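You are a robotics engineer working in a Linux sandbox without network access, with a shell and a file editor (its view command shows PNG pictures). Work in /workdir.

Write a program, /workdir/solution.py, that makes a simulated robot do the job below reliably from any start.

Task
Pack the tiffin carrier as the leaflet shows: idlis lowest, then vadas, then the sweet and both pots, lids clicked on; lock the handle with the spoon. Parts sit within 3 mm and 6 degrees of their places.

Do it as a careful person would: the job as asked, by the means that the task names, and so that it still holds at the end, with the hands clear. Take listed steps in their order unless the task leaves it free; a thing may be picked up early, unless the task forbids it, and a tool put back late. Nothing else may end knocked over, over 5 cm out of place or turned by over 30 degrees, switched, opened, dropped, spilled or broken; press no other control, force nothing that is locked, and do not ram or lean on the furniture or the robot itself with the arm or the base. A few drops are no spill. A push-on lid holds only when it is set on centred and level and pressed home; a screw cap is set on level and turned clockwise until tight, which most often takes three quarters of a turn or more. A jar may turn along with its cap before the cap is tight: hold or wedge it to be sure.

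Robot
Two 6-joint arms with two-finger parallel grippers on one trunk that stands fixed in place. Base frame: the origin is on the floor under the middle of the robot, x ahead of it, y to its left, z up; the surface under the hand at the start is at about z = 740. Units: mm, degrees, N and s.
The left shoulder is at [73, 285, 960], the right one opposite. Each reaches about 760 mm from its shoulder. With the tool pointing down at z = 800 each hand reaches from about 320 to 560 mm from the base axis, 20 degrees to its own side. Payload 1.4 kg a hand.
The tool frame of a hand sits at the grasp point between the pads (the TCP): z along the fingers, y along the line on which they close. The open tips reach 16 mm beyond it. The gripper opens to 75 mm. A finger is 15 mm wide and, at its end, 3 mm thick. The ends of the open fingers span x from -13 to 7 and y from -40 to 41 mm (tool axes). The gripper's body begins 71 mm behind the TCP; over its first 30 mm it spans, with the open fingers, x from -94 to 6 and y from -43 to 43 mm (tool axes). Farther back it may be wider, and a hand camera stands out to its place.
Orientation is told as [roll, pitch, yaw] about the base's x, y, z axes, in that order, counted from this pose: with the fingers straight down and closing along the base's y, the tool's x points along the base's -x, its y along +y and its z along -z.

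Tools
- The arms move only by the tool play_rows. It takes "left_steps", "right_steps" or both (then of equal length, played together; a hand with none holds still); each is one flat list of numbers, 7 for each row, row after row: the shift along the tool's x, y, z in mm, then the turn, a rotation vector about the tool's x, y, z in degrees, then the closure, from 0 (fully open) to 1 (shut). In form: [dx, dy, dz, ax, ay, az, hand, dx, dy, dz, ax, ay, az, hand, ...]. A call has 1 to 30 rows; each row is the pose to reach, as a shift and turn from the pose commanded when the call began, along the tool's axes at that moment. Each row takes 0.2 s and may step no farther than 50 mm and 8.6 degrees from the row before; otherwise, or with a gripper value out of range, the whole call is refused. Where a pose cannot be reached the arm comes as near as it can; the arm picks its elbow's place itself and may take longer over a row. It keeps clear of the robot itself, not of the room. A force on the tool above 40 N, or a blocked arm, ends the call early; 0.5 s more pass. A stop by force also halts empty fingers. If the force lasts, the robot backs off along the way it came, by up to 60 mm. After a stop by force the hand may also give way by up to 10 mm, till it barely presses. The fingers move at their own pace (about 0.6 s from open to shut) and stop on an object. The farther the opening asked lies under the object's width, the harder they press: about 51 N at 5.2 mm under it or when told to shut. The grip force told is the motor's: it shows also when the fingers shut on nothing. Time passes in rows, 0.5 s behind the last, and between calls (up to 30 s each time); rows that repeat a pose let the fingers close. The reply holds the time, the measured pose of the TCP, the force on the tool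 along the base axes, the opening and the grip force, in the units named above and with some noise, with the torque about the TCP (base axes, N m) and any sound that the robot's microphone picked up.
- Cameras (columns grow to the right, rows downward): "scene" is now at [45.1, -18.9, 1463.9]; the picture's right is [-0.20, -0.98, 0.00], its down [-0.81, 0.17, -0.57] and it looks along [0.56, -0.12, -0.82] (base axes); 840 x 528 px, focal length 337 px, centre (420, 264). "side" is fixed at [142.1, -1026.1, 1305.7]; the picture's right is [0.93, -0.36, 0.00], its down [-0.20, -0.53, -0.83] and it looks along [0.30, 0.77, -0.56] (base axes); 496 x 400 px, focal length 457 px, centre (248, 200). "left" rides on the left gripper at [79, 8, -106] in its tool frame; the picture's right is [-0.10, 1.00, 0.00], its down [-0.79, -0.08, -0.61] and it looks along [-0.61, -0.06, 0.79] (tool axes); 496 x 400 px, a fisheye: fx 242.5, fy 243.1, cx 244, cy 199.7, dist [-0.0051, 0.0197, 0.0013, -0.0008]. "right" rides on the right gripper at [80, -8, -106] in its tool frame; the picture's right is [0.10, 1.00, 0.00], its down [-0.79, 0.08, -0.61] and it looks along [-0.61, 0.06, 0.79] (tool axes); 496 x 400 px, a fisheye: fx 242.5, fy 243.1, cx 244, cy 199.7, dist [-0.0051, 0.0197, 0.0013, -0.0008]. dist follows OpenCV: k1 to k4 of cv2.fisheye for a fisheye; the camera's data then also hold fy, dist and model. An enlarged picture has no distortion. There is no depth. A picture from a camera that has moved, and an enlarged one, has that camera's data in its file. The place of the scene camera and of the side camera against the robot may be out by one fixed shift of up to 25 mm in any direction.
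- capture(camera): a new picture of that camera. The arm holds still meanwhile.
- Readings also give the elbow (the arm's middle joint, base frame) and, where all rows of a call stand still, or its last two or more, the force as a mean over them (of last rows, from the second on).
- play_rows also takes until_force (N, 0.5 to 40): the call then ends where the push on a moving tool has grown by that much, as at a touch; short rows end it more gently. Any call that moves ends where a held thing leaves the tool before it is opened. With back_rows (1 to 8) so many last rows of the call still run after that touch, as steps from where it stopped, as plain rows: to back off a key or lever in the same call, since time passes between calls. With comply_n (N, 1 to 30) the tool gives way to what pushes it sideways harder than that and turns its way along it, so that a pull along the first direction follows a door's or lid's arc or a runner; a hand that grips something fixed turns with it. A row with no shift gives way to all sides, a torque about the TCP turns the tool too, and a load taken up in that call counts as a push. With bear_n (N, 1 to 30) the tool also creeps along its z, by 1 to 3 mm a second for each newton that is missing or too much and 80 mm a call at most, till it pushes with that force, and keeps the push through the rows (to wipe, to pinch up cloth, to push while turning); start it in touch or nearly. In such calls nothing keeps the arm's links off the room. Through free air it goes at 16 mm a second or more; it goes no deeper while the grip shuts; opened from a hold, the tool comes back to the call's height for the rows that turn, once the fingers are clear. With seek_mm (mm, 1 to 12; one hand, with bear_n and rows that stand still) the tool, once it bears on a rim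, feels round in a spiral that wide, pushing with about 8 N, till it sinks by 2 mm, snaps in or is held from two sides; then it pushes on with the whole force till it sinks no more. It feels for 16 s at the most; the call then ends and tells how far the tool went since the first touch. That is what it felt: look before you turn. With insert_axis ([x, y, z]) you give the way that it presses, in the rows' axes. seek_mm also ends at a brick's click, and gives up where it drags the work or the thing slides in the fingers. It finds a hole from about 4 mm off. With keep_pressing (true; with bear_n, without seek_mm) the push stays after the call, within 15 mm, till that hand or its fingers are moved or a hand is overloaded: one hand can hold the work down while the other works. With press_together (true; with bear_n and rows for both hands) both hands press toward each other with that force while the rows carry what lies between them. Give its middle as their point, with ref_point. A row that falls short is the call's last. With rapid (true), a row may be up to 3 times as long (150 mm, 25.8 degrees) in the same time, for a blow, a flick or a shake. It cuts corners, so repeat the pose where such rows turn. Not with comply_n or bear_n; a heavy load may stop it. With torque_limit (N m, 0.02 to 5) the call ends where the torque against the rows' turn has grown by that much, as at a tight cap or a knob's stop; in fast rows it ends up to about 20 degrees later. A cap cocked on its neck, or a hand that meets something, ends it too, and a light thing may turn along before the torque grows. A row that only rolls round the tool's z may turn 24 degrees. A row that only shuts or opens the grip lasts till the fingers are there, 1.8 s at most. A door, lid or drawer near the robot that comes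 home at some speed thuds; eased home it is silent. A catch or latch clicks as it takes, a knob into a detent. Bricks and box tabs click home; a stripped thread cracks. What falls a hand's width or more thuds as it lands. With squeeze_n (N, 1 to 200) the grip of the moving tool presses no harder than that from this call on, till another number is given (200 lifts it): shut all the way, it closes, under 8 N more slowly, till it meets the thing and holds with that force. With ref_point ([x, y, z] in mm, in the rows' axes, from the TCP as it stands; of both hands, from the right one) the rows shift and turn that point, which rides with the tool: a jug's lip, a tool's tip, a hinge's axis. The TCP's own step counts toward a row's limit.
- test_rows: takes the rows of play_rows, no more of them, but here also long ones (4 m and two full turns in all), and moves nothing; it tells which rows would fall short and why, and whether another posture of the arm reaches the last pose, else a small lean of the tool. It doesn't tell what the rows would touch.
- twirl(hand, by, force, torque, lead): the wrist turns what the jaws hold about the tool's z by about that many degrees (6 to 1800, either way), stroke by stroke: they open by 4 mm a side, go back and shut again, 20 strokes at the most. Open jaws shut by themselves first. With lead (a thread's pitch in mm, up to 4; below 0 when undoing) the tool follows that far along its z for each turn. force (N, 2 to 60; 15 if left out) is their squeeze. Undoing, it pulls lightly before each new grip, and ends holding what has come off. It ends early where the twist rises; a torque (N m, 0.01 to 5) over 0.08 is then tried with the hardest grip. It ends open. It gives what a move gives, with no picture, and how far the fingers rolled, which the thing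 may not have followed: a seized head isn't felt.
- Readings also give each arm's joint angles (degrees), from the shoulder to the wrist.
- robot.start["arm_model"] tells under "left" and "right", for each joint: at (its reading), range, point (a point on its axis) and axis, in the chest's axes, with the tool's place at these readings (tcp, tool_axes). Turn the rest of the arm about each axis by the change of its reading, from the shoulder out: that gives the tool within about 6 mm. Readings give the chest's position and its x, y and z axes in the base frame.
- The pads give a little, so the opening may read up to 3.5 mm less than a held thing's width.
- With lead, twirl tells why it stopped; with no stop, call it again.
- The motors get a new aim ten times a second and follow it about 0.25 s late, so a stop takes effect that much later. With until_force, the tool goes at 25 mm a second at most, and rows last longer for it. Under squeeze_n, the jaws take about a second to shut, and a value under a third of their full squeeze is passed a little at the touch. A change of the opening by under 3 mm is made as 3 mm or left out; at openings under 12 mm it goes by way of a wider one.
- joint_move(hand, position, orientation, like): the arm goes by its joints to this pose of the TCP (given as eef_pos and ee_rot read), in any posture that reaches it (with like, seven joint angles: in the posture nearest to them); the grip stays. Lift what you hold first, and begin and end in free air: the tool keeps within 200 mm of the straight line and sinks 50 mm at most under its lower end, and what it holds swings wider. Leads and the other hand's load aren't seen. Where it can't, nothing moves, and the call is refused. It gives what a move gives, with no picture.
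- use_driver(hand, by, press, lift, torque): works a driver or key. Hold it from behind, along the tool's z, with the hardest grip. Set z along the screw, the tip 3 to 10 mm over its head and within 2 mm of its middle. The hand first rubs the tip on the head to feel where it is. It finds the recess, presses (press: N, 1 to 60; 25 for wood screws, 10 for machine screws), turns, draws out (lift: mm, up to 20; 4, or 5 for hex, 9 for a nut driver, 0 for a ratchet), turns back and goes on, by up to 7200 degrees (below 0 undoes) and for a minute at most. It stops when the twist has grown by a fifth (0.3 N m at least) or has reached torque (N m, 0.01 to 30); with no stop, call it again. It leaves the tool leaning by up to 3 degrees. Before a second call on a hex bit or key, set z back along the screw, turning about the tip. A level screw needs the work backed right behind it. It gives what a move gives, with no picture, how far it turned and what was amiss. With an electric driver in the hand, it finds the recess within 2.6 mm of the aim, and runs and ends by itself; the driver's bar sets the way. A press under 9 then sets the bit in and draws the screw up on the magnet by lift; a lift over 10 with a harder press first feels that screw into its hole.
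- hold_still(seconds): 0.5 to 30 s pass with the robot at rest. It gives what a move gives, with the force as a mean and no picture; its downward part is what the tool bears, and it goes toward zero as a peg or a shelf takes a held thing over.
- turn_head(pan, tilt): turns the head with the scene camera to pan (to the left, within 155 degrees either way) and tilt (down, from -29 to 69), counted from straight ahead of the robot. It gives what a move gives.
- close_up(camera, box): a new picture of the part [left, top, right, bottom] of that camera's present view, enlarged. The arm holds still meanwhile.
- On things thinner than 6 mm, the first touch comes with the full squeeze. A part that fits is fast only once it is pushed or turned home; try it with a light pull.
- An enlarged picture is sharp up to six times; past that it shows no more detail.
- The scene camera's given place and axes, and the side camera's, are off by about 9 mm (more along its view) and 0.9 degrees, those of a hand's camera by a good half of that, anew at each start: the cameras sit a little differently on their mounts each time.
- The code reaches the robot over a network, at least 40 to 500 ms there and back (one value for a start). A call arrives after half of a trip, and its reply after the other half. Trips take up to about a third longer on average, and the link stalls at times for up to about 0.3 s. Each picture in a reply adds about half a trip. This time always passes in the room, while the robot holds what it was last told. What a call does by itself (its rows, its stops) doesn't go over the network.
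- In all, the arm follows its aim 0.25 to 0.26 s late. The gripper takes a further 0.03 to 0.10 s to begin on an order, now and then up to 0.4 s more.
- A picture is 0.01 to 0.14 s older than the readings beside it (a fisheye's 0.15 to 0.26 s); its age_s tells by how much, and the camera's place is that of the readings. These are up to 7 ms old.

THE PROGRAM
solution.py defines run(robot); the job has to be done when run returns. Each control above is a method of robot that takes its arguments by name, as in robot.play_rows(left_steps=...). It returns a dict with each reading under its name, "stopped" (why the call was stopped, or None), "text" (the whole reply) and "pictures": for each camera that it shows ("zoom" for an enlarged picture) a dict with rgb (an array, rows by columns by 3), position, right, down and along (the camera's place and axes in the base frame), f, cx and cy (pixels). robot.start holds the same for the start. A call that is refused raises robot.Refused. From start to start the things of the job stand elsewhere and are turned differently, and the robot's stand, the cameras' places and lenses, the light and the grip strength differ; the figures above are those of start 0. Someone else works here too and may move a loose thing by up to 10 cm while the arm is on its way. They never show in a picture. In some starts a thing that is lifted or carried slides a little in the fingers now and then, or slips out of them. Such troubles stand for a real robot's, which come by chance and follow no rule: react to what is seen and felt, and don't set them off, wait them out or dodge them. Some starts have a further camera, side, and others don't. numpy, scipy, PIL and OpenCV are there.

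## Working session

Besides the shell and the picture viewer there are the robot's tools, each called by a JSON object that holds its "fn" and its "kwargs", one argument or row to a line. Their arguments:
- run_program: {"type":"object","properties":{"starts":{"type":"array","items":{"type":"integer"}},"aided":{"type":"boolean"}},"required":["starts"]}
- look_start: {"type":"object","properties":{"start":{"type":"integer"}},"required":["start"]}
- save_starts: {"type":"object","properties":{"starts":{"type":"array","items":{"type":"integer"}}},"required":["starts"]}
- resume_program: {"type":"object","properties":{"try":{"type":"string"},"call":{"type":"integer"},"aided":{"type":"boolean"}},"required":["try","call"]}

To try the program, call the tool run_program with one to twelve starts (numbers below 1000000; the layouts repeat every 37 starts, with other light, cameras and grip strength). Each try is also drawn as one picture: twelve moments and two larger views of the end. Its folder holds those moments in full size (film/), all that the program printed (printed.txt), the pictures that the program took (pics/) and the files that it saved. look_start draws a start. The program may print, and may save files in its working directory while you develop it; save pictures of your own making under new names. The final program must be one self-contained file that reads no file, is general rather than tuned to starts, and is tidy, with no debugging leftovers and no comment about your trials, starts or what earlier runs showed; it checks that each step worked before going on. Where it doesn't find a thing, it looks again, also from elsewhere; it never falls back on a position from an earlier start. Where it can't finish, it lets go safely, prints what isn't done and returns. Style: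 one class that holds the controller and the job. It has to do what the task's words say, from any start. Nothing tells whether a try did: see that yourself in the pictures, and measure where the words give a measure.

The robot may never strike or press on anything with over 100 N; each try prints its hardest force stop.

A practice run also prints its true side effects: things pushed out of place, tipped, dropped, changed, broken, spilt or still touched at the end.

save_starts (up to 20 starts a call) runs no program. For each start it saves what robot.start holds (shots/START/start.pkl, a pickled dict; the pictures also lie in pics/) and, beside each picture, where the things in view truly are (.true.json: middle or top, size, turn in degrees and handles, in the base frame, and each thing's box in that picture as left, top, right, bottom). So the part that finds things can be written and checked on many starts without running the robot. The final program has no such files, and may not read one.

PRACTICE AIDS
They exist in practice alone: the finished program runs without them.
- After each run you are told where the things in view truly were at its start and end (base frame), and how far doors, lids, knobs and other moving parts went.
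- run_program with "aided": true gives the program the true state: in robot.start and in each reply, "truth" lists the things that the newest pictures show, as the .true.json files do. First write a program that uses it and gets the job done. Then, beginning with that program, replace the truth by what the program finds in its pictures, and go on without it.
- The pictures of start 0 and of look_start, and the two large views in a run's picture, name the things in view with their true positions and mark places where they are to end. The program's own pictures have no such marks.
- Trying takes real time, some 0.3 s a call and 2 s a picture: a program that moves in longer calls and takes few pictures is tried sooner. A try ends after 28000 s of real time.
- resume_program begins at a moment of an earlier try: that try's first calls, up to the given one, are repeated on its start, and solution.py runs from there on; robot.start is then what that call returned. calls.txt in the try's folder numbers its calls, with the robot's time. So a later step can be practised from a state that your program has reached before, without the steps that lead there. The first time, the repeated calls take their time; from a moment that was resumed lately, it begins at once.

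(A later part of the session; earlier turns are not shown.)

View /tmp/m.png

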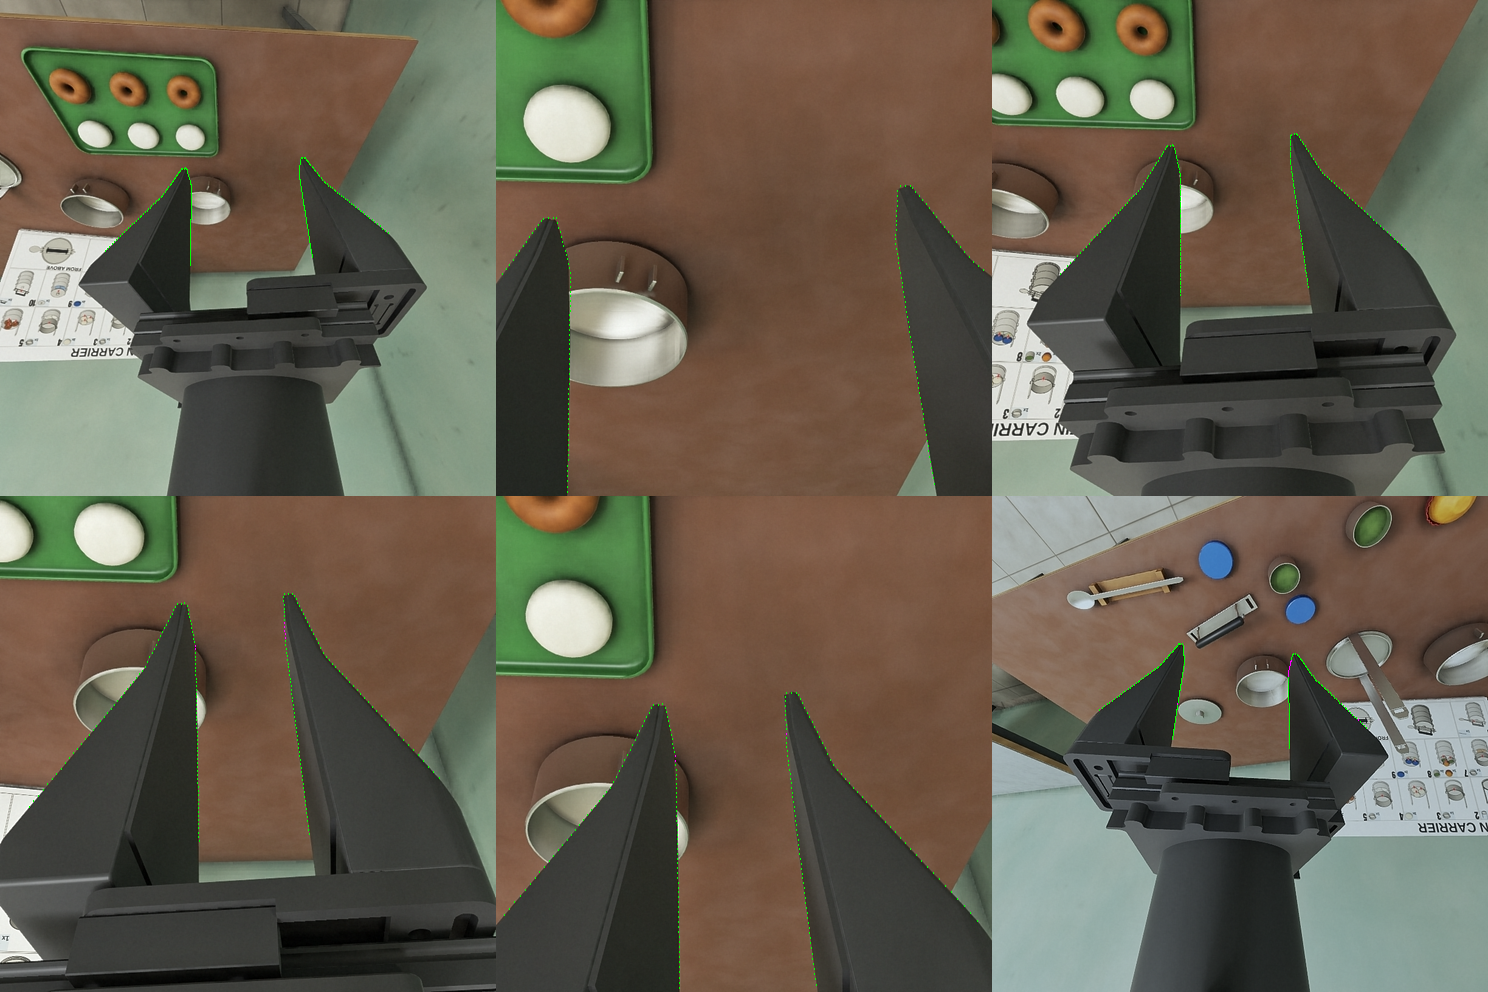

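```bash
cd /workdir; ls -la . src dev runs shots | head -120; wc -l src/*.py dev/*.py
```

```text
.:
total 40
drwxr-xr-x  8 agent agent 4096 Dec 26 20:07 .
drwxr-xr-x 22 root  root  4096 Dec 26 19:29 ..
drwxr-xr-x  3 agent agent 4096 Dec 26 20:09 dev
-rw-r--r--  1 agent agent  536 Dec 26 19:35 mont.py
drwxr-xr-x  2 agent agent 4096 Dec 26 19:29 pics
drwxr-xr-x 17 agent agent 4096 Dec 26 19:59 runs
drwxr-xr-x 22 agent agent 4096 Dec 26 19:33 shots
-rw-r--r--  1 agent agent 2372 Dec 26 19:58 solution.py
drwxr-xr-x  2 agent agent 4096 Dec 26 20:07 src
drwxr-xr-x  3 agent agent 4096 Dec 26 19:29 start0

dev:
total 48
drwxr-xr-x 3 agent agent 4096 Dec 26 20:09 .
drwxr-xr-x 8 agent agent 4096 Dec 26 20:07 ..
drwxr-xr-x 2 agent agent 4096 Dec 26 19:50 __pycache__
-rw-r--r-- 1 agent agent 2516 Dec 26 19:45 cal0.py
-rw-r--r-- 1 agent agent 1100 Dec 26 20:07 core0.py
-rw-r--r-- 1 agent agent 1332 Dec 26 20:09 dim.json
-rw-r--r-- 1 agent agent 2449 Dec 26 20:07 fitfinger.py
-rw-r--r-- 1 agent agent 5303 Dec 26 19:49 kin.py
-rw-r--r-- 1 agent agent 2638 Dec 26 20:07 outl.py
-rw-r--r-- 1 agent agent  761 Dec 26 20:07 shapes0.py
-rw-r--r-- 1 agent agent  771 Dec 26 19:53 show.py

runs:
total 68
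drwxr-xr-x 17 agent agent 4096 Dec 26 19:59 .
drwxr-xr-x  8 agent agent 4096 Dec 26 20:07 ..
drwxr-xr-x  4 agent agent 4096 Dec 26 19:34 002_start0
drwxr-xr-x  4 agent agent 4096 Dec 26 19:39 003_start0
drwxr-xr-x  4 agent agent 4096 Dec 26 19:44 004_start0
drwxr-xr-x  4 agent agent 4096 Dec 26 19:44 004_start37
drwxr-xr-x  4 agent agent 4096 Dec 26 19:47 005_start3
drwxr-xr-x  4 agent agent 4096 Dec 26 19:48 006_start3
drwxr-xr-x  4 agent agent 4096 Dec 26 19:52 007_start0
drwxr-xr-x  4 agent agent 4096 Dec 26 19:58 008_start1
drwxr-xr-x  4 agent agent 4096 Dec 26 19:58 008_start2
drwxr-xr-x  4 agent agent 4096 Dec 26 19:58 008_start4
drwxr-xr-x  4 agent agent 4096 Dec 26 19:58 008_start6
drwxr-xr-x  4 agent agent 4096 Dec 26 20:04 009_start1
drwxr-xr-x  4 agent agent 4096 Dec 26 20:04 009_start2
drwxr-xr-x  4 agent agent 4096 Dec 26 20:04 009_start4
drwxr-xr-x  4 agent agent 4096 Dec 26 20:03 009_start6

shots:
total 88
drwxr-xr-x 22 agent agent 4096 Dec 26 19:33 .
drwxr-xr-x  8 agent agent 4096 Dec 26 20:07 ..
drwxr-xr-x  3 agent agent 4096 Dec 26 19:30 0
drwxr-xr-x  3 agent agent 4096 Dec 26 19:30 1
drwxr-xr-x  3 agent agent 4096 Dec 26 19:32 10
drwxr-xr-x  3 agent agent 4096 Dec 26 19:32 11
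drwxr-xr-x  3 agent agent 4096 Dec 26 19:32 12
drwxr-xr-x  3 agent agent 4096 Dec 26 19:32 13
drwxr-xr-x  3 agent agent 4096 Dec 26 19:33 14
drwxr-xr-x  3 agent agent 4096 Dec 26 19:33 15
drwxr-xr-x  3 agent agent 4096 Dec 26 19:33 16
drwxr-xr-x  3 agent agent 4096 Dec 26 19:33 17
drwxr-xr-x  3 agent agent 4096 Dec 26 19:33 18
drwxr-xr-x  3 agent agent 4096 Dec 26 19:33 19
drwxr-xr-x  3 agent agent 4096 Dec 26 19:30 2
drwxr-xr-x  3 agent agent 4096 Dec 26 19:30 3
drwxr-xr-x  3 agent agent 4096 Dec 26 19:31 4
drwxr-xr-x  3 agent agent 4096 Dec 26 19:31 5
drwxr-xr-x  3 agent agent 4096 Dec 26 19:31 6
drwxr-xr-x  3 agent agent 4096 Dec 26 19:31 7
drwxr-xr-x  3 agent agent 4096 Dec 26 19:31 8
drwxr-xr-x  3 agent agent 4096 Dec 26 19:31 9

src:
total 28
drwxr-xr-x 2 agent agent 4096 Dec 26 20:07 .
drwxr-xr-x 8 agent agent 4096 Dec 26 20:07 ..
-rw-r--r-- 1 agent agent 5653 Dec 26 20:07 a_geometry.py
-rw-r--r-- 1 agent agent 3108 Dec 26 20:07 b_shapes.py
-rw-r--r-- 1 agent agent 8116 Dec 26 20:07 c_match.py
  164 src/a_geometry.py
   75 src/b_shapes.py
  143 src/c_match.py
   51 dev/cal0.py
   17 dev/core0.py
   38 dev/fitfinger.py
   91 dev/kin.py
   35 dev/outl.py
   11 dev/shapes0.py
   13 dev/show.py
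  638 total
```

```bash
cd /workdir; cat src/a_geometry.py src/b_shapes.py src/c_match.py
```

```text
"""Packs a three-tier tiffin carrier with two arms, in the order of its leaflet."""
from functools import lru_cache
from itertools import product
from types import SimpleNamespace

import cv2
import numpy as np
from scipy import ndimage
from scipy.spatial import ConvexHull
from scipy.spatial.transform import Rotation

cv2.setNumThreads(1)

DEG = np.pi / 180
UP = np.array([0.0, 0.0, 1.0])


# ---------------------------------------------------------------- rigid motions (mm, degrees)

def turn(axis, angle):
    """Rotation matrix about coordinate axis 0, 1 or 2."""
    i, j = (axis + 1) % 3, (axis + 2) % 3
    R = np.eye(3)
    R[i, i] = R[j, j] = np.cos(angle * DEG)
    R[j, i] = np.sin(angle * DEG)
    R[i, j] = -R[j, i]
    return R


def pose(position=(0, 0, 0), rotation=None, yaw=0.0):
    T = np.eye(4)
    T[:3, :3] = turn(2, yaw) if rotation is None else rotation
    T[:3, 3] = position
    return T


def inverse(T):
    return pose(-T[:3, :3].T @ T[:3, 3], T[:3, :3].T)


def moved(T, points):
    return np.asarray(points, float) @ T[:3, :3].T + T[:3, 3]


def shifted(T, by):
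    return pose(T[:3, 3] + by, T[:3, :3])


def from_vector(v):
    return pose(v[:3], cv2.Rodrigues(np.asarray(v[3:6], float) * DEG)[0])


def to_vector(T):
    return np.r_[T[:3, 3], Rotation.from_matrix(T[:3, :3]).as_rotvec(degrees=True)]


def twists(T):
    """Columns: what small shifts and turns along T's own axes are in the outer frame."""
    R, (x, y, z) = T[:3, :3], T[:3, 3]
    A = np.zeros((6, 6))
    A[:3, :3] = A[3:, 3:] = R
    A[:3, 3:] = np.array([[0, -z, y], [z, 0, -x], [-y, x, 0]]) @ R * DEG
    return A


def unit(v):
    v = np.asarray(v, float)
    return v / np.maximum(np.linalg.norm(v, axis=-1, keepdims=True), 1e-9)


def heading(v):
    return np.arctan2(v[1], v[0]) / DEG


def along(angle):
    return np.array([np.cos(angle * DEG), np.sin(angle * DEG), 0.0])


def wrap(angle, period=360.0):
    return (angle + period / 2) % period - period / 2


def lean(T):
    return np.arccos(np.clip(T[2, 2], -1, 1)) / DEG


# ---------------------------------------------------------------- the arms

HANDS = ("left", "right")
SHOULDER = {"left": np.array([60.0, 300.0, 960.0]), "right": np.array([60.0, -300.0, 960.0])}
SHOULDER_OUT, UPPER_ARM, FOREARM, WRIST_LINK, FOREARM_BEND = 20.0, 264.0, 252.25, 74.0, 13.76
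WRIST_TO_TCP = np.array([44.0, 0.0, 166.3])
TOOL_DOWN = np.diag([-1.0, 1.0, -1.0])
# Joints: swing, shoulder, elbow, wrist pitch, wrist side tilt, roll.
JOINT_LOW = np.array([-140.0, -88.0, FOREARM_BEND + 4, -88.0, -88.0, -118.0])
JOINT_HIGH = np.array([140.0, 118.0, 175.0, 88.0, 88.0, 118.0])
FULL_GAP = 75.0


def arm_chain(hand, q):
    """The tool's pose, a point on each joint's axis, and the axes."""
    out, side = along(q[0]), along(q[0] + 90)
    rises = np.array([90 - q[1], 90 + FOREARM_BEND - q[1] - q[2], 90 - q[1] - q[2] - q[3]]) * DEG
    points = [SHOULDER[hand], SHOULDER[hand] + SHOULDER_OUT * out]
    for length, rise in zip((UPPER_ARM, FOREARM, WRIST_LINK), rises):
        points.append(points[-1] + length * (np.cos(rise) * out + np.sin(rise) * UP))
    link = turn(2, q[0]) @ turn(1, q[1] + q[2] + q[3] - 180)
    R = link @ turn(0, q[4]) @ TOOL_DOWN @ turn(2, q[5])
    return (pose(points[-1] + R @ WRIST_TO_TCP, R), np.array(points + points[-1:]),
            np.array([UP, side, side, side, link[:, 0], R[:, 2]]))


def tool_pose(hand, q):
    return arm_chain(hand, q)[0]


def joints_for(hand, T):
    """Joint angles for a tool pose; beyond reach the elbow's angle comes out below its range."""
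    wrist = T[:3, 3] - T[:3, :3] @ WRIST_TO_TCP - SHOULDER[hand]
    swing = heading(wrist)
    R = turn(2, -swing) @ T[:3, :3]
    tilt, side = np.arctan2(R[0, 2], -R[2, 2]) / DEG, np.arcsin(np.clip(R[1, 2], -1, 1)) / DEG
    roll = heading((turn(1, -tilt) @ turn(0, side) @ TOOL_DOWN).T @ R[:, 0])
    out = np.hypot(*wrist[:2]) - SHOULDER_OUT - WRIST_LINK * np.sin(tilt * DEG)
    up = wrist[2] + WRIST_LINK * np.cos(tilt * DEG)
    cosine = (out ** 2 + up ** 2 - UPPER_ARM ** 2 - FOREARM ** 2) / (2 * UPPER_ARM * FOREARM)
    bend = np.arccos(np.clip(cosine, -1, 1))
    shoulder = 90 - (np.arctan2(up, out) + np.arctan2(
        FOREARM * np.sin(bend), UPPER_ARM + FOREARM * np.cos(bend))) / DEG
    elbow = bend / DEG + FOREARM_BEND
    return np.array([swing, shoulder, elbow, 180 - tilt - shoulder - elbow, side, roll])


def joint_margin(q):
    return min((q - JOINT_LOW).min(), (JOINT_HIGH - q).min())


def aimed(azimuth, tilt, roll=0.0, side=0.0):
    """Tool axes: fingers tilted from straight down toward the azimuth, then rolled."""
    return turn(2, azimuth) @ turn(1, -tilt) @ turn(0, side) @ TOOL_DOWN @ turn(2, roll)


# ---------------------------------------------------------------- cameras

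def camera_pose(picture):
    return pose(picture["position"], np.c_[picture["right"], picture["down"], picture["along"]])


def project(lens, points):
    """Pixels of points given in the camera's axes."""
    p = np.atleast_2d(points)
    if lens.get("model") == "fisheye":
        radius = np.maximum(np.hypot(p[:, 0], p[:, 1]), 1e-9)
        angle = np.arctan2(radius, p[:, 2])
        scale = angle * np.polyval(np.r_[lens["dist"][::-1], 1], angle ** 2) / radius
    else:
        scale = 1 / np.maximum(p[:, 2], 1e-3)
    return p[:, :2] * scale[:, None] * [lens["f"], lens.get("fy", lens["f"])] + [lens["cx"], lens["cy"]]


def sample(image, pixels):
    """Bilinear look-up at an (n, m, 2) array of pixel positions."""
    return cv2.remap(image, (pixels - 0.5).astype(np.float32), None, cv2.INTER_LINEAR,
                     borderMode=cv2.BORDER_REPLICATE)


# ---------------------------------------------------------------- shapes
# A part's origin lies under its middle. Its outline is what the cameras match: fixed edges, and
# convex "bodies" whose silhouette depends on the view. Its solids are what hides and collides.

# Colour directions in which a thing stands out against what lies round it.
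BRIGHT, DARK, BLUE, ORANGE, EITHER = map(np.array, (
    (0.1, 0.4, 0.5), (-0.6, -0.3, -0.1), (-0.6, 0.0, 0.6), (0.8, -0.5, -0.3), (0.0, 0.0, 0.0)))


def circle(radius, z, count=40, centre=(0, 0), stretch=1.0):
    angles = np.arange(count) * 2 * np.pi / count
    return np.c_[centre[0] + stretch * radius * np.cos(angles), centre[1] + radius * np.sin(angles),
                 np.full(count, float(z))]


def lathe(profile, count=40):
    return np.vstack([circle(radius, z, count) for radius, z in profile])


def cushion(radius, height, shoulder):
    """Profile of a round cake; shoulder is the share of the radius that curves."""
    angles = np.linspace(-1, 1, 13) * np.pi / 2
    return list(zip(radius * (1 - shoulder + shoulder * np.cos(angles)), height / 2 * (1 + np.sin(angles))))


def box(xs, ys, zs):
    return np.array(list(product(xs, ys, zs)), float)


def rectangle(x0, x1, y0, y1, z):
    return np.array([[x0, y0, z], [x1, y0, z], [x1, y1, z], [x0, y1, z]], float)


def face(corners, tone=BRIGHT, normal=UP, hole=False, skip=(), weight=1.0):
    """Edges round a flat convex face, as rows: start, end, outward, facing, tone, weight."""
    corners = np.asarray(corners, float)
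    ends = np.roll(corners, -1, axis=0)
    outward = unit(np.cross(ends - corners, normal))
    outward *= np.sign(((corners - corners.mean(0)) * outward).sum(1))[:, None] * (-1 if hole else 1)
    rows = np.c_[corners, ends, outward, np.tile(np.r_[normal, tone, weight], (len(corners), 1))]
    return np.delete(rows, list(skip), axis=0)


def half_turned(rows):
    """Points or edges, turned by half a turn about z."""
    signs = np.r_[np.tile([-1, -1, 1], 4), 1, 1, 1, 1]
    return rows * signs[:rows.shape[1]]


def both_ends(items):
    return items + [half_turned(item) for item in items]


def wall(inner, outer, z0, z1, count=20):
    rings = [circle(r, z, count) for r in (inner, outer) for z in (z0, z1)]
    return [np.array([ring[(i + k) % count] for ring in rings for k in (0, 1)]) for i in range(count)]


def planes_of(corners, count=22):
    """A convex solid as a fixed number of half-spaces."""
    planes = np.unique(ConvexHull(corners).equations.round(3), axis=0)
    return np.resize(planes, (max(count, len(planes)), 4))


def skin_of(corners, step=4.0):
    """Points all over a convex solid's surface."""
    points = []
    for a, b, c in corners[ConvexHull(corners).simplices]:
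        n = int(max(np.linalg.norm(b - a), np.linalg.norm(c - a), np.linalg.norm(c - b)) / step) + 1
        u, v = np.tril_indices(n + 1)
        points.append(a + np.outer(u - v, b - a) / n + np.outer(v, c - a) / n)
    points = np.vstack([corners] + points)
    return points[np.unique((points / (0.6 * step)).round(), axis=0, return_index=True)[1]]


# ---------------------------------------------------------------- matching outlines to pictures

def outline_points(shape, eye, count):
    """Points on a shape's outline as seen from eye: places, tangents, outward ways, tones, weights."""
    edges = shape.edges
    facing = (unit(eye - edges[:, :3]) * edges[:, 9:12]).sum(1)
    rows = [edges[(facing > 0.1) | ~edges[:, 9:12].any(1)]]
    for corners, tone, weight in shape.bodies:
        rays = corners - eye
        sight = unit(rays.mean(0))
        across = unit(np.cross(sight, (0.3, 0.5, 0.1)))
        flat = np.c_[rays @ across, rays @ np.cross(sight, across)] / np.maximum(rays @ sight, 1)[:, None]
        ring = corners[cv2.convexHull((flat * 1000).astype(np.float32), returnPoints=False)[:, 0]]
        ends = np.roll(ring, -1, axis=0)
        outward = unit(np.cross(ends - ring, ring - eye))
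        outward *= np.sign(((ring - corners.mean(0)) * outward).sum(1))[:, None]
        rows.append(np.c_[ring, ends, outward, np.tile(np.r_[0, 0, 0, tone, weight], (len(ring), 1))])
    rows = np.vstack(rows)
    if not len(rows):
        return np.zeros((0, 13))
    ways = rows[:, 3:6] - rows[:, :3]
    lengths = np.linalg.norm(np.cross(ways, unit(rows[:, :3] - eye)), axis=1) * rows[:, 15] + 1e-6
    total = np.cumsum(lengths)
    at = (np.arange(count) + 0.5) / count * total[-1]
    i = np.searchsorted(total, at)
    share = 1 - (total[i] - at) / lengths[i]
    return np.c_[rows[i, :3] + share[:, None] * ways[i], unit(ways[i]), rows[i, 6:9], rows[i, 12:]]


def hidden(eye, points, solids):
    """Which points lie behind one of the solids (an array of half-space sets)."""
    if not len(solids) or not len(points):
        return np.zeros(len(points), bool)
    rays = points - eye
    slope = solids[..., :3] @ rays.T
    slope[np.abs(slope) < 1e-9] = 1e-9
    cut = -(solids[..., :3] @ eye + solids[..., 3])[..., None] / slope
    enters = np.where(slope < 0, cut, 0).max(1)
    leaves = np.where(slope > 0, cut, 1).min(1)
    return (np.minimum(leaves, 1 - 3 / np.linalg.norm(rays, axis=1)) > enters).any(0)


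def outline_in_view(lens, shape, T, solids, count):
    """The visible outline of a shape at pose T in the camera's axes; solids are in these axes too."""
    rows = outline_points(shape, inverse(T)[:3, 3], count)
    points = moved(T, rows[:, :3])
    pixels = project(lens, points)
    height, width = lens["rgb"].shape[:2]
    seen = (pixels > 3).all(1) & (pixels < (width - 3, height - 3)).all(1) & (points[:, 2] > 15)
    if lens.get("model") == "fisheye":
        seen &= np.hypot(pixels[:, 0] - lens["cx"], pixels[:, 1] - lens["cy"]) < 1.08 * lens["f"]
    seen[seen] = ~hidden(np.zeros(3), points[seen], solids)
    rows, points, pixels = rows[seen], points[seen], pixels[seen]
    slopes = np.stack([project(lens, points + 0.01 * axis) - pixels for axis in T[:3, :3].T], 2) * 100
    tangents = unit(np.einsum("nij,nj->ni", slopes, rows[:, 3:6]))
    normals = tangents[:, ::-1] * [1, -1]
    normals *= np.where(np.einsum("ni,nij,nj->n", normals, slopes, rows[:, 6:9]) < 0, -1, 1)[:, None]
    motion = np.concatenate([slopes, np.cross(rows[:, None, :3], slopes) * DEG], 2)
    return SimpleNamespace(points=rows[:, :3], pixels=pixels, normals=normals, tangents=tangents,
                           tones=rows[:, 9:12], motion=motion, share=len(rows) / count,
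                           jacobian=np.einsum("ni,nij->nj", normals, motion),
                           scale=lens["f"] / np.linalg.norm(points, axis=1).mean() if len(rows) else 1.0)


def contrast(fall, tones):
    """How strongly the colour falls off in the expected way; fall is (n, m, 3)."""
    return np.where(tones.any(1)[:, None], np.einsum("nmc,nc->nm", fall, tones),
                    0.5 * np.linalg.norm(fall, axis=2))


def edge_candidates(image, line, reach, keep=4):
    """For each outline point the best edges along its normal: their offsets and strengths."""
    offsets = np.arange(-reach - 2, reach + 3.0)
    rays = line.pixels[:, None] + offsets[None, :, None] * line.normals[:, None]
    profile = sum(sample(image, rays + k * line.tangents[:, None]) for k in (-1.5, 0, 1.5)) / 3
    g = contrast(-np.gradient(profile, axis=1), line.tones)
    before, here, after = g[:, 1:-3], g[:, 2:-2], g[:, 3:-1]
    peak = (here >= before) & (here > after) & (here > 0.8)
    strength = np.where(peak, here ** 2 / (here ** 2 + 12.0), 0)
    fine = offsets[2:-2] + np.where(peak, 0.5 * (after - before) / np.maximum(2 * here - before - after, 1e-6), 0)
    best = np.argsort(-strength * (1.5 - np.abs(fine) / (reach + 1)), axis=1)[:, :keep]
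    return np.take_along_axis(fine, best, 1), np.take_along_axis(strength, best, 1)


def likely_shifts(image, line, spread, keep):
    """Shifts of the whole outline in the picture, within three sigmas, where it fits best."""
    reach = 3 * np.sqrt(np.linalg.eigvalsh(spread)[-1])
    step = max(1.5, reach / 16)
    steps = np.arange(-np.ceil(reach / step), np.ceil(reach / step) + 1) * step
    shifts = np.stack(np.meshgrid(steps, steps), 2).reshape(-1, 2)
    smooth = cv2.GaussianBlur(image, (0, 0), 0.4 * step)
    pick = slice(None, None, max(1, len(line.pixels) // 90))
    at, across = line.pixels[pick, None] + shifts, 0.6 * step * line.normals[pick, None]
    g = np.maximum(contrast(sample(smooth, at - across) - sample(smooth, at + across), line.tones[pick]), 0)
    score = (g / (g + 12)).mean(0) - 0.006 * np.einsum("ni,ij,nj->n", shifts, np.linalg.inv(spread), shifts)
    grid = score.reshape(len(steps), -1)
    peaks = np.flatnonzero(grid == ndimage.maximum_filter(grid, 3))
    peaks = peaks[np.argsort(-score[peaks])][:keep]
    return shifts[peaks], step


def refine(lens, shape, T, prior, solids, change, width, count):
    """Fits a small change of the pose T to the edges, from a first guess that is good to width pixels."""
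    stiffness = np.linalg.inv(prior)
    for stage in range(3):
        line = outline_in_view(lens, shape, T @ from_vector(change), solids, count)
        if len(line.pixels) < 12:
            return None
        finest = max(0.7, 0.22 * line.scale)
        width = max(width, finest)
        offsets, strengths = edge_candidates(lens["image"], line, int(2.5 * width + 3))
        noise = (0.3 + 0.12 * line.scale) ** 2 * max(1, len(offsets) / 16)
        start, J = change.copy(), line.jacobian
        for sigma in np.geomspace(width, finest if stage == 2 else max(finest, width / 2.5), 7):
            misses = offsets - (J @ (change - start))[:, None]
            odds = strengths * np.exp(-0.5 * (misses / sigma) ** 2)
            shares = odds / (odds.sum(1, keepdims=True) + 0.15)
            information = (J.T * shares.sum(1)) @ J / noise
            change = change + np.linalg.solve(information + stiffness,
                                              J.T @ (shares * misses).sum(1) / noise - stiffness @ change)
        width = sigma
    support = (strengths * np.exp(-0.5 * (misses / (1.5 * finest)) ** 2)).max(1)
    return SimpleNamespace(change=change, information=information, score=support.mean(), line=line,
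                           support=support, surprise=change @ stiffness @ change)


def match(lens, shape, T, prior, solids, count=220):
    """The best fit of a shape near the pose T (camera's axes), given that pose's covariance."""
    if "image" not in lens:
        lens["image"] = cv2.GaussianBlur(lens["rgb"].astype(np.float32), (0, 0), 0.8)
    line = outline_in_view(lens, shape, T, solids, count)
    if len(line.pixels) < 12:
        return None
    motion = line.motion.mean(0)
    spread = motion @ prior @ motion.T + 0.5 * np.eye(2)
    gain = prior @ motion.T @ np.linalg.inv(spread)
    rest = np.einsum("ni,ij,nj->n", line.jacobian, prior - gain @ motion @ prior, line.jacobian)
    shifts, step = likely_shifts(lens["image"], line, spread, 3)
    width = min(np.sqrt(rest.mean() + 0.5 * step ** 2), 14)
    fits = [refine(lens, shape, T, prior, solids, gain @ shift, width, count) for shift in shifts]
    return max(filter(None, fits), key=lambda fit: fit.score - 0.006 * fit.surprise, default=None)
```

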